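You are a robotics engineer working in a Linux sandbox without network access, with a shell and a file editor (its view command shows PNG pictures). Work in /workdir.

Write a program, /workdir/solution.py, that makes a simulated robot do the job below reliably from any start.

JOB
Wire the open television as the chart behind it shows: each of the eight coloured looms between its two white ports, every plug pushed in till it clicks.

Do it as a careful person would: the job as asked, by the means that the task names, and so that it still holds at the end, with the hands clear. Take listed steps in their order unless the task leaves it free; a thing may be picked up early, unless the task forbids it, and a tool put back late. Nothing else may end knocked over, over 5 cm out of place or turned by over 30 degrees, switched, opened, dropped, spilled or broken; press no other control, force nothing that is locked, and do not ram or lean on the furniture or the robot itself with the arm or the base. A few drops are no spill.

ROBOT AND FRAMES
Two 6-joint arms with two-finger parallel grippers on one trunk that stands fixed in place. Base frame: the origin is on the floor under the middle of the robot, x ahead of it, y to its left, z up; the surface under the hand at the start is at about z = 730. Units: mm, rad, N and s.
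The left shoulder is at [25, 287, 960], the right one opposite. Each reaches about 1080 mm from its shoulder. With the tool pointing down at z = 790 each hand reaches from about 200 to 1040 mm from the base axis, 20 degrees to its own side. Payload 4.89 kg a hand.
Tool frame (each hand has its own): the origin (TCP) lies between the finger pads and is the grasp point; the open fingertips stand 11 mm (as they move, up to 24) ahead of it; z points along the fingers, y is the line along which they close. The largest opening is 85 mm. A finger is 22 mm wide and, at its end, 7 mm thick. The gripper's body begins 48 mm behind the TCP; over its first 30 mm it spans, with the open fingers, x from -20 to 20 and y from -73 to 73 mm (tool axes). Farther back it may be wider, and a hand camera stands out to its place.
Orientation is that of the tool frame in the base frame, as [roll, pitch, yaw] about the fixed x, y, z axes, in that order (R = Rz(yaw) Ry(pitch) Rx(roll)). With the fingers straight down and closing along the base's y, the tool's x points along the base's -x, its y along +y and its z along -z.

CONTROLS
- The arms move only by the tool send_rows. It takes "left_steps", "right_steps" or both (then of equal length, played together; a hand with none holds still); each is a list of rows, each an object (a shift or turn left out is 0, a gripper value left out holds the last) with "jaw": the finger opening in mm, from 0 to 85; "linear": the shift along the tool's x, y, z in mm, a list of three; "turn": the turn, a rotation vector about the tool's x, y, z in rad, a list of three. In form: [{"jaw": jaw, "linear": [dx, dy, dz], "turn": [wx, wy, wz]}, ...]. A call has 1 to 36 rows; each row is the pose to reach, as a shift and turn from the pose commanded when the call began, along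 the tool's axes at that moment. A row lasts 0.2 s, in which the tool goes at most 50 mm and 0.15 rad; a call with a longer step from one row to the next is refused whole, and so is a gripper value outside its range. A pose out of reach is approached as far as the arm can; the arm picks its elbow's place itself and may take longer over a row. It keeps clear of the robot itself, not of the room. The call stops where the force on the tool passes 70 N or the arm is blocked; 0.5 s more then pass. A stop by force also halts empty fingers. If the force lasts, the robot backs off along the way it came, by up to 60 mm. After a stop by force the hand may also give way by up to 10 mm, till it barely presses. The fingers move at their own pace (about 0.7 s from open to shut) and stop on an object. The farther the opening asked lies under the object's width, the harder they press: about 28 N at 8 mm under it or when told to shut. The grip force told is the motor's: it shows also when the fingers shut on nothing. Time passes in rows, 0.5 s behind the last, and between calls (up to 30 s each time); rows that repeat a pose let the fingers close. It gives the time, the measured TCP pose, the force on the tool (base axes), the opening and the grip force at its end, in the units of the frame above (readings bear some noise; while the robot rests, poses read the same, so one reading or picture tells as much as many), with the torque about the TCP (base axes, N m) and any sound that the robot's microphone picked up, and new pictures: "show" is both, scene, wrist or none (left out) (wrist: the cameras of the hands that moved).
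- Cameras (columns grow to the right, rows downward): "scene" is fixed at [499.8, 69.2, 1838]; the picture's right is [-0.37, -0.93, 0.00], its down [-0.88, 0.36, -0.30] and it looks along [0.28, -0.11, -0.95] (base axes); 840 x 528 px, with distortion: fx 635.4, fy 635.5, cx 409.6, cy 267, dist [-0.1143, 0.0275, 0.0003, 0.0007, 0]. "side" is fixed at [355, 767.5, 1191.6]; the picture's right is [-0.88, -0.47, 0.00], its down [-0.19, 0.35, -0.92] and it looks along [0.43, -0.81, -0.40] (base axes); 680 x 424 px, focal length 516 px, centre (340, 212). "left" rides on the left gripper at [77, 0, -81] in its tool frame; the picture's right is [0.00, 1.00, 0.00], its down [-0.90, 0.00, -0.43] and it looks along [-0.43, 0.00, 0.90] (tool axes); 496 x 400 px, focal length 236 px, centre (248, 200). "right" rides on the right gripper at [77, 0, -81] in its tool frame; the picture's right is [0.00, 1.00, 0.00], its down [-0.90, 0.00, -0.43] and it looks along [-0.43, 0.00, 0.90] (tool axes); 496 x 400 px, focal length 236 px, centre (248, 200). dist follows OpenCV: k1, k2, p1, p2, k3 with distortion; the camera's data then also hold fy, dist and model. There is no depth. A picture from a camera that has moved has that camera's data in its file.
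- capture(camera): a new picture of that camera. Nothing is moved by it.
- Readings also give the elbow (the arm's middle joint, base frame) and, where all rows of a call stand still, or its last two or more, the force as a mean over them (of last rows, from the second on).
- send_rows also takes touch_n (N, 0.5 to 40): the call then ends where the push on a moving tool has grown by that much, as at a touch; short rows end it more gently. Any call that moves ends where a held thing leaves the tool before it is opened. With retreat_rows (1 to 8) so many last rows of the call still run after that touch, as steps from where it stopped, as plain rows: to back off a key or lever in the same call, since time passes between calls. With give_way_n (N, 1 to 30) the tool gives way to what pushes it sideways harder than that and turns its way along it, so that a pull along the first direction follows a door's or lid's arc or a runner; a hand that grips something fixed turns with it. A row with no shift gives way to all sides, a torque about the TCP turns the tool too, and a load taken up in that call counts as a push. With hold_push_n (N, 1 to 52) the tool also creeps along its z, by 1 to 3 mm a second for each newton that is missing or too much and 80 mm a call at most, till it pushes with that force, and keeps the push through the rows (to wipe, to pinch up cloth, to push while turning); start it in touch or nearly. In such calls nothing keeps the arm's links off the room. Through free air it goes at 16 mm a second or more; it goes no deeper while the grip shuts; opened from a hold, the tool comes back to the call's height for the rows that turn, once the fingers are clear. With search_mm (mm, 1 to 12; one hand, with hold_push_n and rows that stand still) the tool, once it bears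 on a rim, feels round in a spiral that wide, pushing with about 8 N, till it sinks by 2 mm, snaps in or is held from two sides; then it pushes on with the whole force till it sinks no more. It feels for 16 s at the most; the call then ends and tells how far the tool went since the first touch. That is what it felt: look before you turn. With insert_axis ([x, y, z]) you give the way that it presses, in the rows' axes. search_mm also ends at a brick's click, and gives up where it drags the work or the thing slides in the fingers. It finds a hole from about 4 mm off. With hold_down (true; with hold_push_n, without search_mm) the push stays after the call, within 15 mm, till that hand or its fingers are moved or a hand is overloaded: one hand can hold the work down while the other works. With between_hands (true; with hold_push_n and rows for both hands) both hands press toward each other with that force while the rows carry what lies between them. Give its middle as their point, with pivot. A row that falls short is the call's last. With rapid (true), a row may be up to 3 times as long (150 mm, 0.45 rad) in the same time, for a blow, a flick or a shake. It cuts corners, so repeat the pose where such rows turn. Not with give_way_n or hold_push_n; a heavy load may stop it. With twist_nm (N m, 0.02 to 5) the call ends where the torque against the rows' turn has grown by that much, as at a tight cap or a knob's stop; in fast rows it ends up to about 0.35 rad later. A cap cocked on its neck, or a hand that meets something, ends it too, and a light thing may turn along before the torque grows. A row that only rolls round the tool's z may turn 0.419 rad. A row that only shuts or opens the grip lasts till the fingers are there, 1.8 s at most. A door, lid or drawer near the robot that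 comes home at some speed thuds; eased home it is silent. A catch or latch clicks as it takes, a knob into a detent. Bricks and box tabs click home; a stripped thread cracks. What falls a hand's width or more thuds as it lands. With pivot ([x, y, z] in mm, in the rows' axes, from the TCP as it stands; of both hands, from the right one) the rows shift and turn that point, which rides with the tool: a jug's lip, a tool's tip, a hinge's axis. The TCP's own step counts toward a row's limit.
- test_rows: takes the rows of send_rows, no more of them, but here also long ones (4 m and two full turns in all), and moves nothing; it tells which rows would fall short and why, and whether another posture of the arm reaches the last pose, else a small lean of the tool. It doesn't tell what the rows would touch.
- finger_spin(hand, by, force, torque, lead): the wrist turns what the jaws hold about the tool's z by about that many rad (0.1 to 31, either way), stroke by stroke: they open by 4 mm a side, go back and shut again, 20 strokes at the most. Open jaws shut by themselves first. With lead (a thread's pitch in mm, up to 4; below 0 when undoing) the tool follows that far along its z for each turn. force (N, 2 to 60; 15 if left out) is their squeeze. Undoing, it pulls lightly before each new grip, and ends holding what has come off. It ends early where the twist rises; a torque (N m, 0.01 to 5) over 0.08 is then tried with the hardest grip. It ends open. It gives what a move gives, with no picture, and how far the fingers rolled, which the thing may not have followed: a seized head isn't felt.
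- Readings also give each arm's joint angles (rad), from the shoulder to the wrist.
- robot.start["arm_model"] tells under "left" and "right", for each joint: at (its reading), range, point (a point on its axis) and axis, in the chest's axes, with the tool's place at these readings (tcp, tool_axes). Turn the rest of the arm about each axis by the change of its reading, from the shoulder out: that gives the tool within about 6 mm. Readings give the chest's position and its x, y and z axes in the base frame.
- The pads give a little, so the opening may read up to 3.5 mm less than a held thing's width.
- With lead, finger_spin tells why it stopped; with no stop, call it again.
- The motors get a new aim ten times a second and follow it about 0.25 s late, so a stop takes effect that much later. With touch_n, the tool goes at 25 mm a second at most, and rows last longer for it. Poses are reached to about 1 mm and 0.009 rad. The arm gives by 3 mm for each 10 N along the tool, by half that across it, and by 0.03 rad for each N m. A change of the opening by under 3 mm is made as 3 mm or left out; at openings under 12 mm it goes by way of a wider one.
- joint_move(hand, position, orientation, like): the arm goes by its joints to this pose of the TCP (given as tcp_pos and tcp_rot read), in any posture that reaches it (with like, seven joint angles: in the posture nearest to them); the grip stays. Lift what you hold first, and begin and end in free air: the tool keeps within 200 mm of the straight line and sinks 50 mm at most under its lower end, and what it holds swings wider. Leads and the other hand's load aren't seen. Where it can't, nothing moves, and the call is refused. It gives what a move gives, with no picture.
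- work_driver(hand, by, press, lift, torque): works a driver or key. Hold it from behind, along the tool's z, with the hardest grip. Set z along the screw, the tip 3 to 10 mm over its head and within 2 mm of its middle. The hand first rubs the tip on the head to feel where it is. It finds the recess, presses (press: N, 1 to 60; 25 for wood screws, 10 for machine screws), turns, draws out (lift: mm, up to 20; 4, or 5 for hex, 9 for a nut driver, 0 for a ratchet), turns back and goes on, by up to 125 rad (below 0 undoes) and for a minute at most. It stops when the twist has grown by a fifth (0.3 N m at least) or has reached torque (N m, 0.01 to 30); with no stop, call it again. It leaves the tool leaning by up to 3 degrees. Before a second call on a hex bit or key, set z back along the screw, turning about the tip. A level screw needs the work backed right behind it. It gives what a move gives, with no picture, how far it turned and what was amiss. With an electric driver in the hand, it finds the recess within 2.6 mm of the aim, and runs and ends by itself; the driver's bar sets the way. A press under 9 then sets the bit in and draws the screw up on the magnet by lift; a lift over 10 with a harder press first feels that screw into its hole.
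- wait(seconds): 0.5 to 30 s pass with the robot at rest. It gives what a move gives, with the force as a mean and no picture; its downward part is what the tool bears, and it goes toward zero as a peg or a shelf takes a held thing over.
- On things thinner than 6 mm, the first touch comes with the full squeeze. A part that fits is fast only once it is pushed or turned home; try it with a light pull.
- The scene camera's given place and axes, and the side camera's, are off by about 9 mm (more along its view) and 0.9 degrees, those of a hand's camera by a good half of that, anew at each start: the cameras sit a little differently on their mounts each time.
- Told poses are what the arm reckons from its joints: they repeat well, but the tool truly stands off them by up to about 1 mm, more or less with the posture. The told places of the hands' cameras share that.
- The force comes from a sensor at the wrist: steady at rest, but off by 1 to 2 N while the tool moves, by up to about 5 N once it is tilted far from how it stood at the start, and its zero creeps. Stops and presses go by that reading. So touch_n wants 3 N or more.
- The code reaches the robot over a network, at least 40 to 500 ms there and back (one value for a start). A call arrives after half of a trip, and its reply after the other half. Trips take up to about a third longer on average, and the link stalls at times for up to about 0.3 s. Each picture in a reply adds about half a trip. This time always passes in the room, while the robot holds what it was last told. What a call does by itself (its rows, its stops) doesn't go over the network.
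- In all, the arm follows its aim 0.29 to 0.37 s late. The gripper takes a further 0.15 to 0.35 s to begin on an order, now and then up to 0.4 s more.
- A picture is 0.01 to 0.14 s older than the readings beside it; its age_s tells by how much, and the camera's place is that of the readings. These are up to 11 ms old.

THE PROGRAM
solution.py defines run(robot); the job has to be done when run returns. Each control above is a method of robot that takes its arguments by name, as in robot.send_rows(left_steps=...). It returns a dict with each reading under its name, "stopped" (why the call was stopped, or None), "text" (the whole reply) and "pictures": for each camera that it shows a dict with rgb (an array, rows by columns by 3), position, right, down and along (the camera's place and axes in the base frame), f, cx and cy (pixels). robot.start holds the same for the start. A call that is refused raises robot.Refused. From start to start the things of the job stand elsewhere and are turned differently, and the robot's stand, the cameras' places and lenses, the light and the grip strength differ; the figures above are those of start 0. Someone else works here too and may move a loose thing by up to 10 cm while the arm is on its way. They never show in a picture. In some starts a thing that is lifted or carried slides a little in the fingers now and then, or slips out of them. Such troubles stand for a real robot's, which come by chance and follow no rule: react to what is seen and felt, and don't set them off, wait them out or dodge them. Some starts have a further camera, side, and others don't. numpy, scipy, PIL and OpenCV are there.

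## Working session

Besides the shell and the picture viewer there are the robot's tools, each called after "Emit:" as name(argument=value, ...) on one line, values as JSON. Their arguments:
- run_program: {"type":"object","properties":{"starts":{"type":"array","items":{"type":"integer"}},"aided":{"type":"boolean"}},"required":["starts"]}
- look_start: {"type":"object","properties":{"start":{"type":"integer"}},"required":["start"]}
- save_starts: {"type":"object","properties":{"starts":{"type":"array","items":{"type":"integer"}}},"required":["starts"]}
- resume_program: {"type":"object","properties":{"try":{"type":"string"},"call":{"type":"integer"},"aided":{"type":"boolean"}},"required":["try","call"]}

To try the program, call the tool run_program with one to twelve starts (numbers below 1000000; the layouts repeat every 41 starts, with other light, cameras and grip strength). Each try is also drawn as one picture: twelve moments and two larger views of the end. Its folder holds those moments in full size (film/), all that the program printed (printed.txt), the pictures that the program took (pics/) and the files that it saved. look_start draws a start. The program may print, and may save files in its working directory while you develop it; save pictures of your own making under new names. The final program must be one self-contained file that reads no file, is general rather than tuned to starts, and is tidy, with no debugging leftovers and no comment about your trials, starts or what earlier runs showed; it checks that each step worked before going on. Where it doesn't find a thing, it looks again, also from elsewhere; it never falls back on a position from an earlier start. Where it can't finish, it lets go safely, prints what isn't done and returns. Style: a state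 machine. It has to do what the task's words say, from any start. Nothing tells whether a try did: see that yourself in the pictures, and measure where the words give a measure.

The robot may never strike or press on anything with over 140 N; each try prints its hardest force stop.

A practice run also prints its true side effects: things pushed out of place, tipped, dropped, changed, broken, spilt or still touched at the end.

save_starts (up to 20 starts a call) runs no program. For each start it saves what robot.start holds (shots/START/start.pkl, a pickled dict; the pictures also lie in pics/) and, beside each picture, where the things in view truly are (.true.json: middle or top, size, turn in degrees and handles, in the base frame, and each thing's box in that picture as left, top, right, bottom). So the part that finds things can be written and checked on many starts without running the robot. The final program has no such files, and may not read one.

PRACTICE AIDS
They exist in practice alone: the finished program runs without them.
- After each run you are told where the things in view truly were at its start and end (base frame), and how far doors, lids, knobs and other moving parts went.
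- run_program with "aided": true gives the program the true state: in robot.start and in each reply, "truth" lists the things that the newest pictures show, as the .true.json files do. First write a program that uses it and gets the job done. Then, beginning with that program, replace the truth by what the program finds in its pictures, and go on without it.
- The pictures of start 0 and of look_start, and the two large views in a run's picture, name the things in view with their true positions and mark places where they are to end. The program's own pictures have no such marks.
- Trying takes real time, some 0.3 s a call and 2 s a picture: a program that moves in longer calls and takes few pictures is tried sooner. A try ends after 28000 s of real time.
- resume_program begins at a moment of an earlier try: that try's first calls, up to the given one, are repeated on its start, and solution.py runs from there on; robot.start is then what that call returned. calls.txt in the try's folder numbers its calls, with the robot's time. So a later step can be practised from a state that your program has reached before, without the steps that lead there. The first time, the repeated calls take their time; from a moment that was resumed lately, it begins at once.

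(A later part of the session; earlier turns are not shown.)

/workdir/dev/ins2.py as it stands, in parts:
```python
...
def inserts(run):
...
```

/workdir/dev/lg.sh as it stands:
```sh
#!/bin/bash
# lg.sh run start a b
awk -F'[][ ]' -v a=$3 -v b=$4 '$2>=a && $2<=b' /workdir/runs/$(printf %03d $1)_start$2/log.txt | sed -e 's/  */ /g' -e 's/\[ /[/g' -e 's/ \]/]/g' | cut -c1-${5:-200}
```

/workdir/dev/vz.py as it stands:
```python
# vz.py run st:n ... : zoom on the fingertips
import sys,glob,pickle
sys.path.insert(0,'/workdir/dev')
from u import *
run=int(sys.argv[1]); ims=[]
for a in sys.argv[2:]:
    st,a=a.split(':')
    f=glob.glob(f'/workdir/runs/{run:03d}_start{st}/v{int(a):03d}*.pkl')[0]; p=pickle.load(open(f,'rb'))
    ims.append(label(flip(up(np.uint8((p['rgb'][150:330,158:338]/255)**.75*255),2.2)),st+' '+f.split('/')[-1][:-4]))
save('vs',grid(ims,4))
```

View /workdir/v/vz.png

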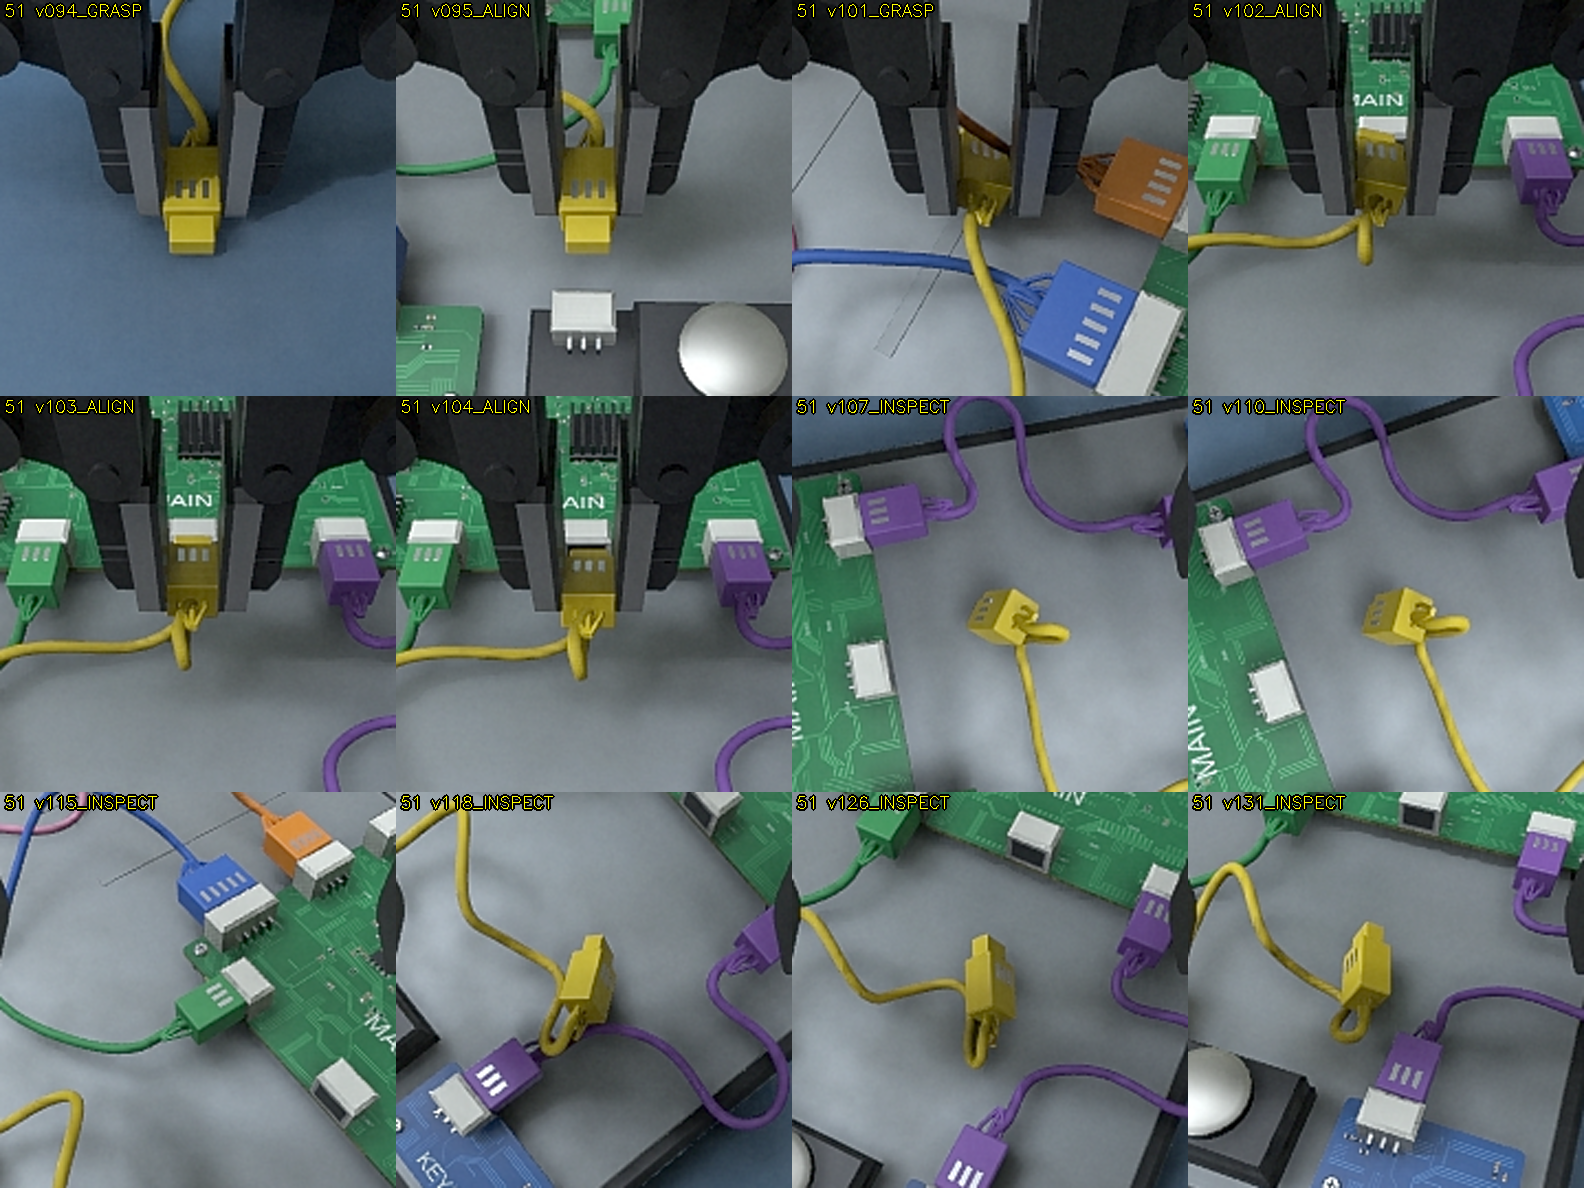

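View /workdir/v/vs.png

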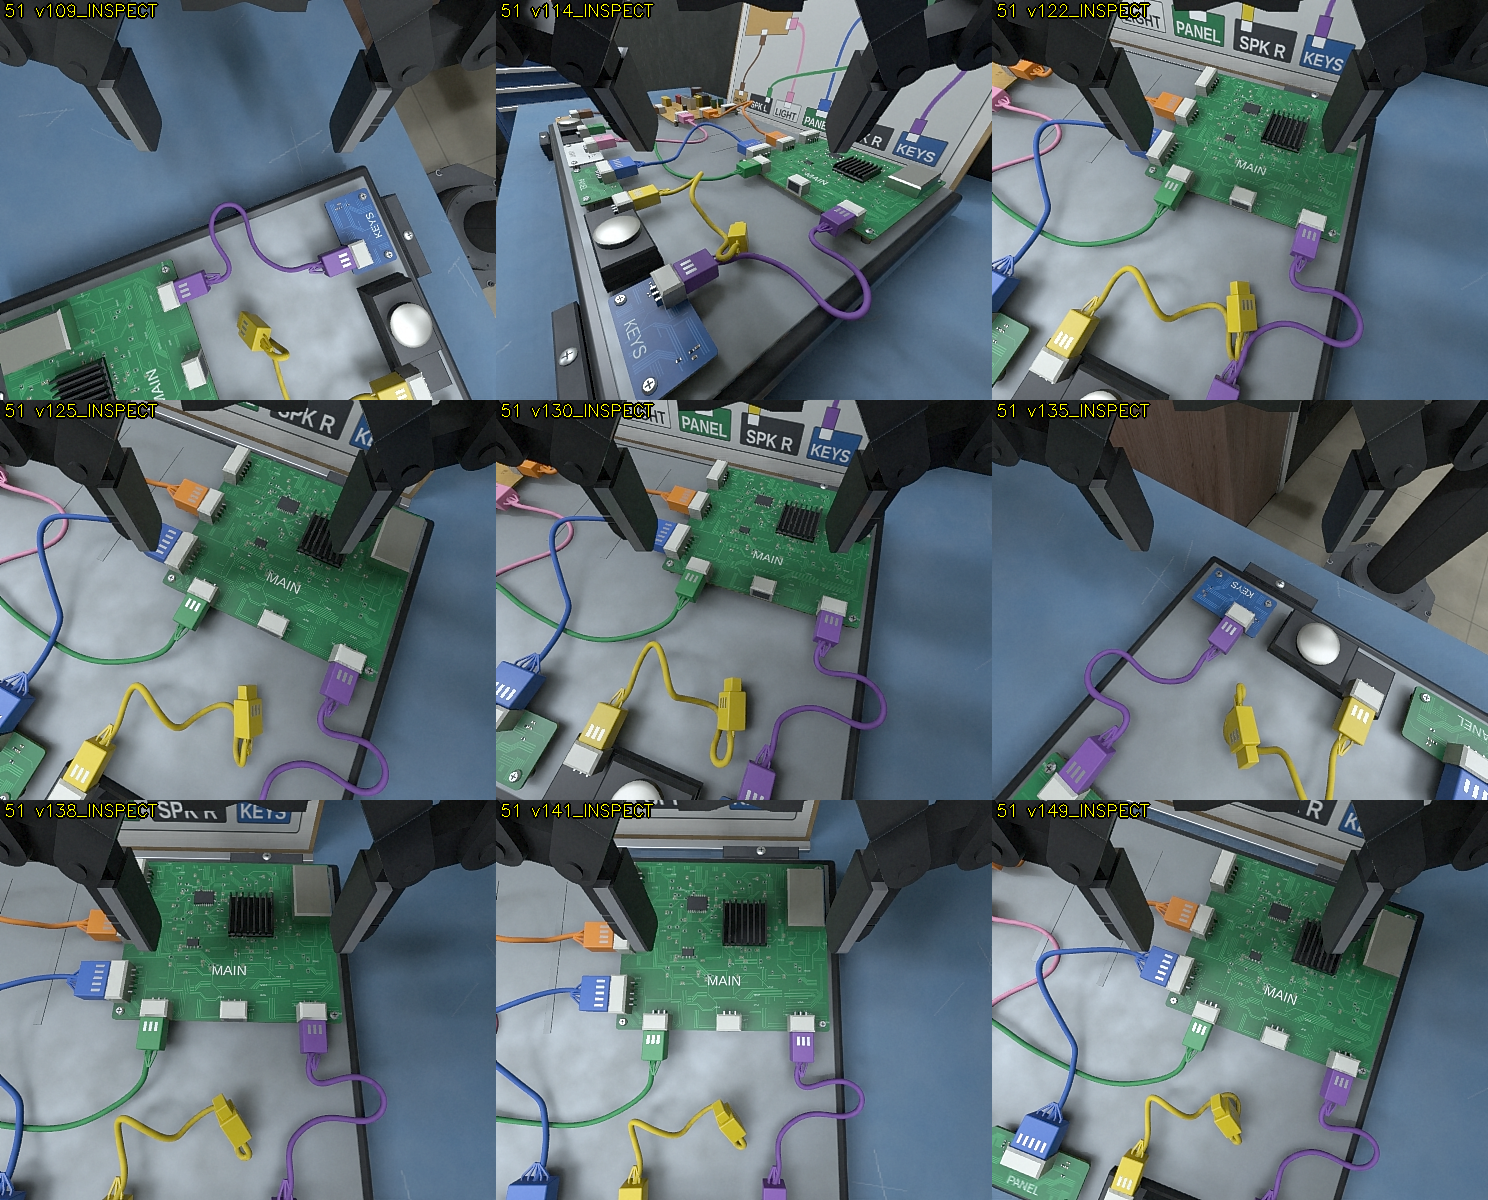

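```bash
cd /workdir/dev; cat ins2.py heldstat.py; python ins2.py 26 | cut -c1-230 | tail -50; ls /workdir/runs | awk -F_ '{print $1}' | uniq -c | tr '\n' ' '; df -h /workdir | tail -1
```

```text
import re,glob,sys,numpy as np
from collections import Counter
def inserts(run):
  for d in sorted(glob.glob(f'/workdir/runs/{run:03d}_*')):
    L=[re.sub(r'\s+',' ',l.strip()).replace('[ ','[').replace(' ]',']') for l in open(d+'/log.txt')]; st=''; cur=None; prev=None; n=0; held=[]
    for l in L:
        m=re.match(r'\[(\d+) (\d+)s\] (.*)',l)
        if not m: continue
        c,t,b=m.groups()
        if re.match(r'[A-Z_]+ \d',b):
            if st=='INSERT': cur['ok']=b.startswith('RELEASE'); yield cur
            st=b.split()[0]
            if st=='GRASP': n=0
            if st=='ALIGN': held=[]
            if st=='INSERT': cur=dict(st=int(d.split('start')[1]),call=int(c),n=n,plan=plan,moves=[],p0=prev,held=held,view=view,reg=reg); n+=1
        if b.startswith('view'): view=int(b.split()[1])
        if b.startswith('register'): reg=np.array(re.search(r'\[(.*?)\]',b).group(1).split(),float)
        if b.startswith('held'):
            x=re.findall(r'\[(.*?)\]',b); held.append((np.array(x[0].split(),float),float(b.split(']')[1].split()[0]),np.array(x[1].split(),float) if len(x)>1 else None,re.search(r'tilt(\S+)',b).group(1) if len(x)>1 else None))
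        if b.startswith('plan'):
            w=b.split(); plan=f"{w[1]} {w[2]} "+re.search(r'tool(\[.*?\])',b).group(1)+re.search(r' b(\S+)',b).group(1)+' '+re.search(r'-> (.*?) lay',b).group(1)
        m=re.match(r'([lr]) \d+ (.*?)\[(.*?)\] \[(.*?)\] F \[(.*?)\]',b)
        if m:
            p=np.array(m.group(3).split(),float); F=np.array(m.group(5).split(),float)
            if st=='INSERT': cur['moves'].append((m.group(2),p,F,'snap' in b,b))
            prev=p
if __name__=='__main__':
    R=list(inserts(int(sys.argv[1])))
    print(Counter((r['n'],'straight' if r['moves'][0][3] else 'search' if r['ok'] else 'fail') for r in R))
    for kind in (True,False):
        A=[]
        for r in R:
            if r['n']==0 and r['moves'][0][3]==kind:
                dp=r['moves'][0][1]-r['p0']; ax=np.abs(dp[:2]).argmax(); F=r['moves'][0][2]; A.append((abs(dp[ax]),dp[1-ax],dp[2],abs(F[ax]),F[1-ax],F[2]))
        print(kind,len(A),np.mean(A,0).round(1),np.std(A,0).round(1),np.histogram(np.array(A)[:,0],range(0,15))[0])
import re,glob,sys,numpy as np
R=[]
for run in sys.argv[1:]:
  for d in sorted(glob.glob(f'/workdir/runs/{int(run):03d}_*')):
    if d.endswith('015_start12'): continue
    st='';prev=None;n=0
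    for l in open(d+'/log.txt'):
        m=re.match(r'\[(\d+) (\d+)s\] (.*)',re.sub(r'\s+',' ',l.strip()))
        if not m: continue
        c,t,b=m.groups()
        if re.match(r'[A-Z_]+ \d',b):
            st=b.split()[0]; n=0 if st=='GRASP' else n+(st=='INSERT')
        if b.startswith('held'):
            x=[np.array(v.split(),float) for v in re.findall(r'\[(.*?)\]',b)]; met=float(b.split(']')[1].split()[0])
            if b.startswith('held 3') and len(x)>1 and len(prev[0])>1:
                R.append((met-prev[1],f"{d[-11:]} {c} {st[0]}{n} {prev[1]:.2f} {met:.2f} firm{np.linalg.norm(prev[0][1]):.1f} slid{np.linalg.norm(x[1]):.1f} dx{x[0][0]:.1f} dz{x[0][2]:.1f} p{x[0][4]:.0f} {b.split()[-1]}"))
            prev=(x,met)
print(len(R))
for r in sorted(R,reverse=True):
    if r[0]>0.095: print('%.2f'%r[0],r[1])
Counter({(0, 'straight'): 166, (0, 'search'): 18, (0, 'fail'): 11, (1, 'straight'): 5, (1, 'fail'): 4, (2, 'fail'): 3, (2, 'straight'): 1, (1, 'search'): 1})
True 166 [ 8.7 -0.1  0.3  4.5  0.4  0.1] [0.6 0.5 0.5 6.3 1.5 1.4] [ 0  0  0  0  0  0  1 17 97 49  2  0  0  0]
False 29 [ 3.5 -0.   0.3  2.1  0.2  0.4] [1.7 0.5 0.5 1.2 1.1 1.5] [0 7 5 8 2 5 1 1 0 0 0 0 0 0]
      1 003       1 004       1 005       1 006       3 007       1 008       6 009       2 010       4 011       1 012       8 013       1 014      12 015      12 016       1 017      12 018       1 019      12 020       1 021       1 022       1 023       1 024       1 025      12 026 /dev/vda        252G   12G   70G  15% /
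```

```bash
cd /workdir/dev; cat > ins3.py <<'EOF'
import sys
from ins2 import *
for run in map(int,sys.argv[1:]):
    R=list(inserts(run))
    for r in R:
        if not r['moves'][0][3] or r['n']:
            dp=r['moves'][0][1]-r['p0']; ax=np.abs(dp[:2]).argmax()
            s=r['moves'][1][4] if len(r['moves'])>1 else ''
            h=r['held']
            print(run,r['st'],r['call'],'v',r['view'],'n',r['n'],'OK ' if r['ok'] else 'BAD',r['plan'],'met',h[0][1] if h else '',h[1][1] if h else '','T',h[0][2] if h else '', 'adv %.1f'%abs(dp[ax]),r['moves'][0][2], 'S' if 'sank' in s else '-', s[-18:] if 'touch' in s else '')
    m=np.array([r['held'][0][1] for r in R if r['held'] and r['moves'][0][3] and r['n']==0]); print(np.percentile(m,[0,2,5,10,25,50,75]))
EOF
python ins3.py 26 18
```

```text
26 44 237 v 71 n 0 BAD pink l [1. 1. -0.]0.70 LIGHT met 0.84 0.83 T [-0.3 -0.7  0.5] adv 1.8 [3.5 1.7 0.9] - 
26 44 245 v 72 n 1 OK  pink l [1. 1. -0.]0.70 LIGHT met 0.84 0.84 T [ 0.  -0.1 -0.3] adv 9.8 [1.5 0.9 0.2] - 
26 44 312 v 91 n 0 OK  red r [17. -1. 0.]0.70 MAIN met 0.83 0.83 T [ 0.4  0.3 -0.7] adv 7.5 [ 0.7 -1.9  1.3] S 
26 44 356 v 103 n 0 BAD orange l [136. -2. 0.]0.47 POWER met 0.71 0.73 T [-0.6 -0.   0.3] adv 5.4 [ 0.6 -1.3  0. ] S h: [0.6, 0.3, 0.2]
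26 44 363 v 104 n 1 OK  orange l [136. -2. 0.]0.47 POWER met 0.72 0.73 T [-0.1 -0.6  0.3] adv 9.3 [ 1.2 -0.6  0.8] - 
26 44 392 v 112 n 0 BAD blue r [3. 2. 0.]lue MAIN met 0.86 0.86 T [-0.4 -0.7 -0.1] adv 4.2 [0.9 3.1 0. ] S 
26 44 399 v 113 n 1 OK  blue r [3. 2. 0.]lue MAIN met 0.85 0.84 T [-0.3  0.   0.1] adv 8.6 [-0.3  0.8 -0.6] - 
26 45 97 v 32 n 0 OK  green l [9. 9. 0.]0.52 MAIN met 0.43 0.46 T None adv 1.9 [-4.4  1.1  3.6] S 
26 47 75 v 27 n 0 OK  green l [-109. 1. 6.]0.62 SPK L met 0.75 0.72 T None adv 2.1 [ 1.4 -0.2  0.3] S 
26 47 119 v 39 n 0 OK  purple r [89. -13. 0.]0.78 MAIN met 0.48 0.48 T None adv 1.2 [-0.5 -0.8  2.4] S 
26 47 205 v 63 n 0 BAD brown l [-67. -1. 0.]rown SWITCH met 0.21 0.3 T [-1.9 -0.7  4.9] adv 3.6 [3.7 1.  0.2] S 
26 47 212 v 64 n 1 BAD brown l [-67. -1. 0.]rown SWITCH met 0.26 0.26 T [-1.3 -1.1  4.5] adv 2.9 [ 1.5 -0.9  0. ] - 
26 47 221 v 65 n 2 BAD brown l [-67. -1. 0.]rown SWITCH met 0.27 0.27 T [-1.7 -2.2  3.9] adv 2.5 [ 0.8 -0.4  0. ] S 
26 47 246 v 70 n 0 BAD brown l [-130. -4. 29.]rown SWITCH met 0.41 0.42 T [-1.2 -0.2 -0.5] adv 2.0 [ 3.7  1.6 -1.1] - 
26 47 254 v 71 n 1 BAD brown l [-130. -4. 29.]rown SWITCH met 0.22 0.24 T [-1.1  0.  -0.8] adv 6.8 [ 3.2  1.5 -1.7] S 
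26 47 261 v 72 n 2 OK  brown l [-130. -4. 29.]rown SWITCH met 0.26 0.2 T [-0.7 -0.4 -0.9] adv 10.7 [-0.9  0.3 -2.4] - 
26 47 283 v 77 n 0 OK  yellow r [-11. 20. -6.]0.39 SPK R met 0.69 0.8 T None adv 3.2 [ 1.4 -0.3  0.1] S 
26 49 118 v 39 n 0 OK  purple r [87. -13. 0.]0.70 MAIN met 0.57 0.61 T None adv 1.4 [-1.6 -0.4  3.3] S h: [6.6, 0.1, 0.3]
26 49 186 v 56 n 0 OK  yellow r [-11. 10. -6.]0.58 SPK R met 0.76 0.79 T None adv 2.9 [ 0.5  0.3 -1.5] S 
26 49 209 v 63 n 0 OK  yellow r [40. 1. 0.]0.70 MAIN met 0.9 0.91 T None adv 1.9 [-1.  -1.5  1. ] S 
26 51 346 v 102 n 0 BAD yellow r [28. -8. 6.]0.64 MAIN met 0.44 0.44 T None adv 4.3 [-1.2  0.9 -3.2] S h: [5.6, 0.0, 1.4]
26 51 353 v 103 n 1 BAD yellow r [28. -8. 6.]0.64 MAIN met 0.43 0.57 T None adv 13.3 [-25.3  -1.1   9. ] - h: [1.2, 0.5, 1.4]
26 51 361 v 104 n 2 BAD yellow r [28. -8. 6.]0.64 MAIN met 0.34 0.36 T None adv 13.6 [-29.8  -3.2   7.6] - 
26 51 553 v 157 n 0 OK  red l [3. 10. -6.]0.48 POWER met 0.78 0.84 T [0.9 0.8 0.4] adv 3.2 [-2.3 -1.7  0.9] S 
26 54 96 v 32 n 0 OK  purple r [145. -8. -6.]0.47 KEYS met 0.78 0.88 T None adv 1.6 [1.3 0.2 0.3] S 
26 54 229 v 68 n 0 BAD pink l [-2. 2. -0.]0.78 LIGHT met 0.96 0.94 T [-0.3 -0.6 -0.5] adv 6.5 [ 4.2 -2.1 -1.4] S 
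26 54 236 v 69 n 1 OK  pink l [-2. 2. -0.]0.78 LIGHT met 0.93 0.94 T [-0.6 -1.2  0.1] adv 8.8 [ 4.6 -2.2 -0.3] - 
26 58 310 v 90 n 0 BAD red r [17. 1. 0.]0.78 MAIN met 0.82 0.82 T [-0.5  0.4 -0.6] adv 5.8 [ 0.5  2.3 -0.4] - 
26 58 318 v 91 n 1 OK  red r [17. 1. 0.]0.78 MAIN met 0.81 0.81 T [-0.4 -0.1 -0.3] adv 2.2 [0.  3.5 0.8] S 
26 59 160 v 51 n 0 OK  purple r [97. -2. 0.]0.52 MAIN met 0.46 0.45 T None adv 2.4 [-0.1 -0.1 -0.2] S h: [5.6, 0.0, 0.0]
26 59 315 v 92 n 0 OK  red l [12. -8. 0.]0.57 POWER met 0.7 0.72 T [ 0.5 -0.1  0.3] adv 3.1 [ 1.1 -2.3 -0.6] S 
26 59 339 v 99 n 0 OK  red r [9. -2. 0.]0.54 MAIN met 0.74 0.77 T [-1.   0.8 -1.2] adv 3.1 [0.7 3.3 0.7] S 
26 60 165 v 51 n 0 OK  purple r [87. -12. 0.]0.70 MAIN met 0.46 0.48 T None adv 1.6 [-2.6  0.2  3.1] S 
26 60 186 v 56 n 0 OK  yellow r [6. -10. -6.]0.40 SPK R met 0.78 0.87 T None adv 2.3 [ 0.6  1.  -0.5] S 
26 60 340 v 99 n 0 OK  orange l [135. -0. 0.]0.47 POWER met 0.56 0.56 T [ 0.3 -0.3 -0.5] adv 5.4 [-0.5 -1.5 -0.5] S 
26 61 76 v 27 n 0 OK  green r [-109. 1. 6.]0.62 MAIN met 0.45 0.48 T None adv 3.5 [-0.8 -0.6 -0.1] S 
26 61 348 v 102 n 0 BAD red r [-3. -4. 0.]0.47 MAIN met 0.15 0.4 T [-0.6  5.6 -0.8] adv 5.6 [-1.2  3.   0.4] S 
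26 62 160 v 51 n 0 BAD purple r [89. -11. 0.]0.47 MAIN met 0.45 0.47 T None adv 3.7 [-2.2  2.3 -0.7] S 
26 62 167 v 52 n 1 BAD purple r [89. -11. 0.]0.47 MAIN met 0.51 0.53 T None adv 3.5 [-4.   2.1 -1. ] S 
26 62 174 v 53 n 2 BAD purple r [89. -11. 0.]0.47 MAIN met 0.53 0.53 T None adv 5.5 [-1.9  2.5 -1.2] S 
26 66 338 v 98 n 0 BAD red r [17. 1. 0.]0.78 MAIN met 0.88 0.87 T [-0.5  0.6  0.2] adv 5.4 [0.  2.6 0.4] S 
26 66 345 v 99 n 1 OK  red r [17. 1. 0.]0.78 MAIN met 0.79 0.79 T [-0.6  0.  -0.2] adv 9.7 [ 4.3 25.6  0.6] - 
26 66 409 v 116 n 0 OK  blue r [3. 2. -0.]lue MAIN met 0.7 0.86 T [ 0.1  1.2 -2.7] adv 3.7 [0.  3.6 2.4] S 
[0.11  0.406 0.45  0.505 0.605 0.705 0.8  ]
18 24 76 v 27 n 0 OK  green r [-108. -1. 0.]0.78 MAIN met 0.57 0.57 T None adv 6.2 [1.8 0.3 2.1] S 
18 24 185 v 56 n 0 BAD yellow r [-3. 6. -11.]0.47 SPK R met 0.65 0.73 T None adv 2.6 [ 0.9  0.7 -0.6] S 
18 24 192 v 57 n 1 OK  yellow r [-3. 6. -11.]0.47 SPK R met 0.74 0.77 T None adv 10.0 [2.2 0.2 1.1] - 
18 24 280 v 81 n 0 OK  red l [-158. -11. 6.]0.54 POWER met 0.82 0.88 T [-0.3  0.3 -0.4] adv 1.7 [-0.4 -3.2 -0.5] S 
18 26 52 v 20 n 0 OK  pink l [-0. -4. 0.]0.54 POWER met 0.77 0.82 T [ 0.5  0.3 -0.3] adv 3.2 [-0.8 -2.7 -2.1] S h: [0.2, 6.3, 0.1]
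18 26 145 v 44 n 0 OK  purple r [1. 6. -0.]0.47 KEYS met 0.6 0.76 T None adv 1.4 [ 2.3  0.4 -0.2] S 
18 26 168 v 51 n 0 OK  purple r [88. -3. 0.]0.54 MAIN met 0.28 0.52 T None adv 3.4 [-1.8  0.2  0.5] S 
18 26 370 v 103 n 0 OK  red l [132. -51. -9.]0.49 POWER met 0.64 0.64 T [ 0.3 -0.4 -0.8] adv 2.4 [ 1.5 -1.1  0.5] S h: [0.5, 6.5, 0.0]
18 27 98 v 32 n 0 BAD purple r [-170. 3. 6.]0.62 KEYS met 0.71 0.75 T None adv 2.7 [ 0.2 -1.  -0.5] S 
18 27 105 v 33 n 1 OK  purple r [-170. 3. 6.]0.62 KEYS met 0.82 0.83 T None adv 8.8 [ 4.  -0.4 -1.2] - 
18 27 237 v 69 n 0 OK  pink l [25. 1. -6.]0.54 LIGHT met 0.73 0.72 T [0.4 0.3 0.6] adv 6.8 [-2.1  0.3 -0.3] S 
18 30 143 v 44 n 0 OK  brown l [3. -1. 0.]rown POWER met 0.4 0.47 T [ 0.4  0.  -0.4] adv 6.7 [-0.4 -2.9  0. ] S 
18 30 243 v 71 n 0 OK  pink l [1. 1. -0.]0.70 LIGHT met 0.64 0.68 T [ 0.  -0.1 -0.3] adv 4.8 [-3.3  0.4 -0.4] S 
18 32 96 v 32 n 0 BAD purple r [18. 3. 0.]0.70 KEYS met 0.65 0.74 T None adv 5.0 [ 3.3 -0.6 -1.6] - 
18 32 104 v 33 n 1 OK  purple r [18. 3. 0.]0.70 KEYS met 0.68 0.67 T None adv 8.5 [ 4.1 -0.1 -4.2] - 
18 34 185 v 56 n 0 BAD yellow r [-167. 11. 12.]0.31 SPK R met 0.55 0.66 T None adv 3.0 [2.1 0.4 0.5] - 
18 34 193 v 57 n 1 OK  yellow r [-167. 11. 12.]0.31 SPK R met 0.8 0.88 T None adv 9.4 [1.9 0.5 1.7] - 
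18 34 280 v 81 n 0 OK  red l [-16. 11. -0.]0.59 POWER met 0.86 0.85 T [-0.   0.3  0.6] adv 5.9 [-0.3 -1.4 -0.5] S h: [0.0, 3.7, 0.0]
18 36 133 v 42 n 0 OK  purple r [-88. -3. -6.]0.54 KEYS met 0.62 0.71 T None adv 2.6 [ 3.7  0.5 -1.5] S 
18 36 201 v 59 n 0 OK  yellow r [-12. 8. -0.]0.64 MAIN met 0.57 0.57 T None adv 0.4 [-1.9 -0.2 -0.4] S h: [6.9, 0.2, 2.2]
18 36 225 v 66 n 0 OK  yellow l [-111. 2. 6.]0.31 SPK R met 0.49 0.54 T None adv 2.4 [ 3.3 -0.  -0.1] S 
18 36 394 v 112 n 0 OK  blue r [4. 3. 6.]lue MAIN met 0.74 0.8 T [-0.6 -0.6  0.2] adv 1.6 [ 0.2  2.  -0.5] S 
18 53 77 v 27 n 0 BAD brown l [-91. 1. 6.]rown POWER met 0.71 0.73 T [ 0.2 -0.3 -0.5] adv 1.8 [-2.2 -0.4  2.7] - 
18 53 86 v 28 n 1 OK  brown l [-91. 1. 6.]rown POWER met 0.55 0.62 T [-0.1  0.1  0.1] adv 7.8 [-5.1 -0.2  3. ] - 
18 53 199 v 57 n 0 OK  purple r [7. 3. 0.]0.62 KEYS met 0.76 0.72 T None adv 1.2 [2.  0.1 0.5] S 
18 53 338 v 97 n 0 BAD red r [163. 14. 0.]0.41 POWER met 0.52 0.55 T [ 0.1  0.8 -0.9] adv 1.6 [-1.2 -0.5  2.6] - 
18 53 346 v 98 n 1 OK  red r [163. 14. 0.]0.41 POWER met 0.53 0.55 T [ 0.4  0.5 -0.6] adv 2.2 [-0.4 -0.3  1. ] S 
18 57 75 v 27 n 0 OK  pink l [-125. 0. 0.]0.62 LIGHT met 0.74 0.8 T [-0.   0.3  0.8] adv 2.9 [ 3.5  0.8 -1.9] S 
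18 57 183 v 56 n 0 OK  orange r [-162. 1. 0.]0.70 MAIN met 0.59 0.84 T [ 0.4 -0.1  0.2] adv 5.8 [0.7 2.2 0.2] S 
18 57 251 v 75 n 0 OK  blue l [-60. 0. 0.]lue PANEL met 0.82 0.84 T [0.  0.8 0.3] adv 6.3 [-1.4  1.2  0.4] S 
18 57 273 v 80 n 0 BAD purple r [160. -8. 0.]0.54 KEYS met 0.46 0.61 T None adv 1.2 [ 2.3  0.4 -0.2] - 
18 63 52 v 20 n 0 OK  red l [-4. 10. 6.]0.31 POWER met 0.8 0.86 T [ 0.6  1.1 -0.1] adv 1.5 [ 0.2 -2.3 -0.2] S h: [2.3, 6.8, 0.6]
18 63 141 v 44 n 0 OK  purple r [29. 2. -6.]0.54 KEYS met 0.7 0.71 T None adv 2.3 [ 1.9 -0.  -0.4] S 
18 63 231 v 68 n 0 OK  yellow r [15. -6. -6.]0.39 MAIN met 0.65 0.69 T None adv 2.7 [-1.5 -0.6  0.7] S 
18 63 298 v 87 n 0 OK  pink r [-25. 2. 0.]0.62 POWER met 0.63 0.62 T [ 0.2 -0.5  1.1] adv 5.0 [ 0.7 -0.5 -0.3] S 
18 72 53 v 20 n 0 BAD pink l [141. -11. -12.]0.26 POWER met 0.47 0.75 T [ 0.5 -0.   0.4] adv 7.5 [-3.4 -2.5  0.7] - h: [1.1, 3.1, 2.2]
18 72 311 v 91 n 0 OK  yellow r [3. -9. -6.]0.47 SPK R met 0.84 0.86 T None adv 2.4 [ 2.   0.2 -1.4] S 
18 72 418 v 119 n 0 OK  red r [-91. -27. 0.]0.49 POWER met 0.75 0.9 T [ 0.1 -0.6  0.1] adv 1.3 [-0.6 -2.1 -0.3] S 
18 72 480 v 136 n 0 OK  orange l [134. -19. -6.]0.43 POWER met 0.75 0.78 T [ 0.  -0.4  0.4] adv 1.9 [ 0.2 -1.8 -0.3] S 
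18 72 502 v 141 n 0 BAD blue r [-30. 10. 6.]lue MAIN met 0.82 0.88 T [-0.5  0.5  0.6] adv 2.8 [ 0.1  2.7 -0.8] - 
18 72 510 v 142 n 1 OK  blue r [-30. 10. 6.]lue MAIN met 0.89 0.93 T [-0.   1.3 -0.1] adv 8.6 [ 3.8 25.2 -2.2] - 
[0.29   0.3718 0.39   0.449  0.56   0.7    0.7825]
```

```bash
cd /workdir/dev; ./lg.sh 26 47 140 200 200; python vz.py 26 47:62 47:63 47:64 47:69 47:70 47:71 61:101 61:102 62:50 62:51 62:52 62:53
```

```text
[140 327s] l 2 touch6 [-16.7 149.6 794.] [-0.6 0.1 0.1] F [-0.3 0.1 0.3] jaw 16.8 
[141 328s] l 2 [-14.5 150.1 794.1] [-0.1 0.1 0.1] F [-0.4 0.1 -0.2] jaw 16.8 
[141 328s] INSERT 4 
[142 334s] l 28 touch22 [-5.4 149.5 793.7] [-0.1 -0.7 0.1] F [-4. -0.1 0.3] jaw 16.8 snap the force on the tool changed by as much as was as
[142 334s] RELEASE 5 
[143 335s] l 4 [-4.8 150.1 793.8] [-0.1 -0.3 0.4] F [-0.2 0.3 -0.2] jaw 22.8 
[144 337s] l 3 [-4.8 149.9 839.1] [-0.1 -0.3 0.2] F [-0.1 -0.2 -0.5] jaw 22.8 
[144 337s] SURVEY 5 ['pan', 'left']
[146 338s] view 45 l [-0. -0. 890.]
[148 342s] view 46 l [20. 411. 879.]
[150 344s] view 47 l [20. 290. 880.]
[150 344s] plugs yellow[197. -496.]1.8 yellow[32. -457.]1.6 orange[213. -406.]1.7 orange[50. -313.]1.4 blue[-121. -372.]1.4 blue[33. -264.]1.2 pink[144. 397.]1.9 pink[-44. 391.]1.7 red[-132. 366.]1.7 
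[150 344s] PLAN 5 
[150 344s] plan brown l cord [-58. 101.5 762.][-134.3 0. 0.] tool[-134. -0. 0.] jaw13 b0.00 gc1.0 -> [-23. 102. -100.] lay-134 c8.2
[150 344s] INSPECT 5 
[152 348s] view 48 l [-110. 47. 823.]
[154 350s] view 49 l [-47. 113. 811.]
[154 350s] plan brown l cord [-43.6 125.5 762.][-129.2 0. 0.] tool[-129. -0. 0.] jaw13 b0.00 gc1.4 -> [13. 19. -129.] lay-129 c7.4
[154 350s] GRASP 5 
[155 354s] l 2 [-44.1 125.5 824.5] [-128.9 0.2 0.1] F [-0.5 -0. -0.2] jaw 13.2 
[156 356s] l 2 touch6 [-43.7 125.7 794.4] [-129.4 -0.3 0.2] F [-0.5 0.5 0.3] jaw 13.2 
[157 358s] l 2 touch4 [-43.5 125.8 785.1] [-129.4 0.2 0.] F [-0.4 -0.1 0.2] jaw 13.2 the force on the tool changed by as much as was as
[158 360s] l 4 [-43.5 125.8 785.1] [-129.4 0.2 0.1] F [-0.5 0.3 0.] jaw 1.2 
[158 360s] CARRY 5 
[159 362s] l 10 touch9 [-38.2 120.2 806.3] [-129.3 0.1 0.] F [2.2 3.6 -3.2] jaw 1.2 the force on the tool changed by as much as was as
[159 362s] !! 159:CARRY>PUT_DOWN(brown)
[159 362s] PUT_DOWN 5 
[160 365s] l 3 touch15 [-37.5 161. 815.1] [-129.6 0.4 0.3] F [3.6 -4.5 -6.6] jaw 1.2 the force on the tool changed by as much as was as
[161 367s] l 2 touch8 [-38.6 171.4 791.2] [-129.4 -0. 0.4] F [1.3 -3.3 0.3] jaw 1.2 
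[161 367s] RELEASE 5 
[162 369s] l 4 [-39.2 172.2 790.] [-128.9 -0.1 -0.1] F [0. 0. 0.3] jaw 12.0 
[163 370s] l 2 [-39.6 168.3 823.9] [-129.3 0.7 -0.5] F [6.3 -11.4 -23.4] jaw 13.9 
[163 370s] SURVEY 5 ['pan', 'pan']
[164 374s] l 18 [0.2 3.6 900.4] [0.2 0.5 0.5] F [0.1 0.6 -0.2] jaw 85.2 pop 
[165 374s] view 50 l [0. 4. 900.]
[165 374s] plugs yellow[197. -496.]1.8 yellow[32. -457.]1.6 orange[213. -406.]1.7 orange[50. -313.]1.4 blue[-121. -372.]1.4 blue[33. -264.]1.2 pink[144. 397.]1.9 pink[-44. 391.]1.7 red[-132. 366.]1.7 
[165 374s] PLAN 5 
[165 374s] plan brown l cord [-59.3 155.5 762.][-127.3 0. 0.] tool[-127. -0. 0.] jaw13 b0.00 gc1.0 -> [-31. 102. -93.] lay-127 c9.7
[165 374s] INSPECT 5 
[167 381s] view 51 l [-106. 95. 822.]
[169 383s] view 52 l [-50. 169. 812.]
[169 383s] plan brown l cord [-37. 173.5 762.][-160. 0. 0.] tool[-160. -0. 0.] jaw13 b0.00 gc1.6 -> [-55. 144. -160.] lay-160 c8.9
[169 383s] GRASP 5 
[170 387s] l 7 [-36.8 173.7 824.8] [-160. -0.2 -0.2] F [-0.2 0.1 -0.2] jaw 13.2 
[171 389s] l 3 touch6 [-37.2 173.9 794.2] [-159.9 -0.2 -0.2] F [-0.3 0.4 0.] jaw 13.2 
[172 390s] l 2 touch4 [-37.6 173.2 785.2] [-160.4 0.2 -0.] F [0.3 0.3 0.] jaw 13.2 the force on the tool changed by as much as was as
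[173 392s] l 4 [-37.6 173.2 785.2] [-160.4 0.2 -0.] F [-0. 0.2 -0.1] jaw 1.2 
[173 392s] CARRY 5 
[174 397s] l 7 touch9 [-55.9 143.3 786.5] [-160.4 0.2 -0.] F [0.2 0.2 0.] jaw 1.2 
[174 397s] !! 174:shift(brown)
[174 397s] RELEASE 5 
[175 399s] l 4 [-55.9 143.3 786.5] [-160.4 0.2 -0.] F [0.1 0.4 0.2] jaw 12.5 
[176 400s] l 3 [-55.9 142.5 831.6] [-160.4 0.2 -0.] F [0.3 0. -0.3] jaw 12.5 
[176 400s] !! 176:RELEASE>VERIFY(brown)
[176 400s] VERIFY 5 
[179 408s] view 53 r [-35. -149. 849.]
[181 410s] view 54 r [-35. -50. 851.]
[183 412s] view 55 r [75. -61. 850.]
[185 414s] view 56 r [75. 65. 850.]
[187 416s] view 57 r [-35. 50. 850.]
[189 418s] view 58 r [-35. 150. 850.]
[189 418s] out green SPK L -0.18
[189 418s] out green MAIN 0.04
[189 418s] out purple KEYS 0.13
[189 418s] out purple MAIN -0.11
[189 418s] out brown POWER -0.72
[189 418s] !! 189:VERIFY>SURVEY(brown)
[189 418s] SURVEY 5 ['pan', 'pan', 'pan']
[191 420s] view 59 r [-1. -0. 890.]
[191 420s] plugs yellow[197. -496.]1.8 yellow[32. -457.]1.6 orange[213. -406.]1.7 orange[50. -313.]1.4 blue[-121. -372.]1.4 blue[33. -264.]1.2 pink[144. 397.]1.9 pink[-44. 391.]1.7 red[-132. 366.]1.7 
[191 420s] PLAN 5 
[191 420s] plan brown l plug [-64. 64.7 765.][-71.3 -0. 0.] tool[-71. 0. 0.] jaw30 b0.47 gc0.5 -> SWITCH lay-71 c0.5
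[191 420s] INSPECT 5 
[194 429s] view 60 l [-40. -8. 827.]
[196 430s] view 61 l [-69. 80. 815.]
[196 430s] measured ('[-64. 64.3 763.3][-66.6 0.8 1.1]', 1.35, 'TRUE d[-0.5 -1. 4.7] yaw-68.0 tilt65')
[196 430s] plan brown l plug [-64. 64.3 763.3][-66.6 0.8 0.] tool[-67. -1. 0.] jaw30 b0.31 gc1.4 -> SWITCH lay-67 c1.4
[196 430s] GRASP 5 
[197 436s] l 2 [-67.4 71.9 827.8] [-66.6 -0.8 0.4] F [-0. 0.6 -0.5] jaw 30.5 
[198 438s] l 3 touch6 [-67.4 71.4 798.2] [-66.6 -0.8 -0.1] F [-0.2 0.2 -0.2] jaw 30.5 
[199 439s] l 2 touch4 [-67.6 71.8 788.4] [-66.6 -0.8 -0.1] F [-0. 0.2 0.8] jaw 30.5 
[200 441s] l 4 [-67.4 71.7 788.6] [-66.6 -0.7 -0.1] F [1.3 -0.4 0.5] jaw 17.3 
```

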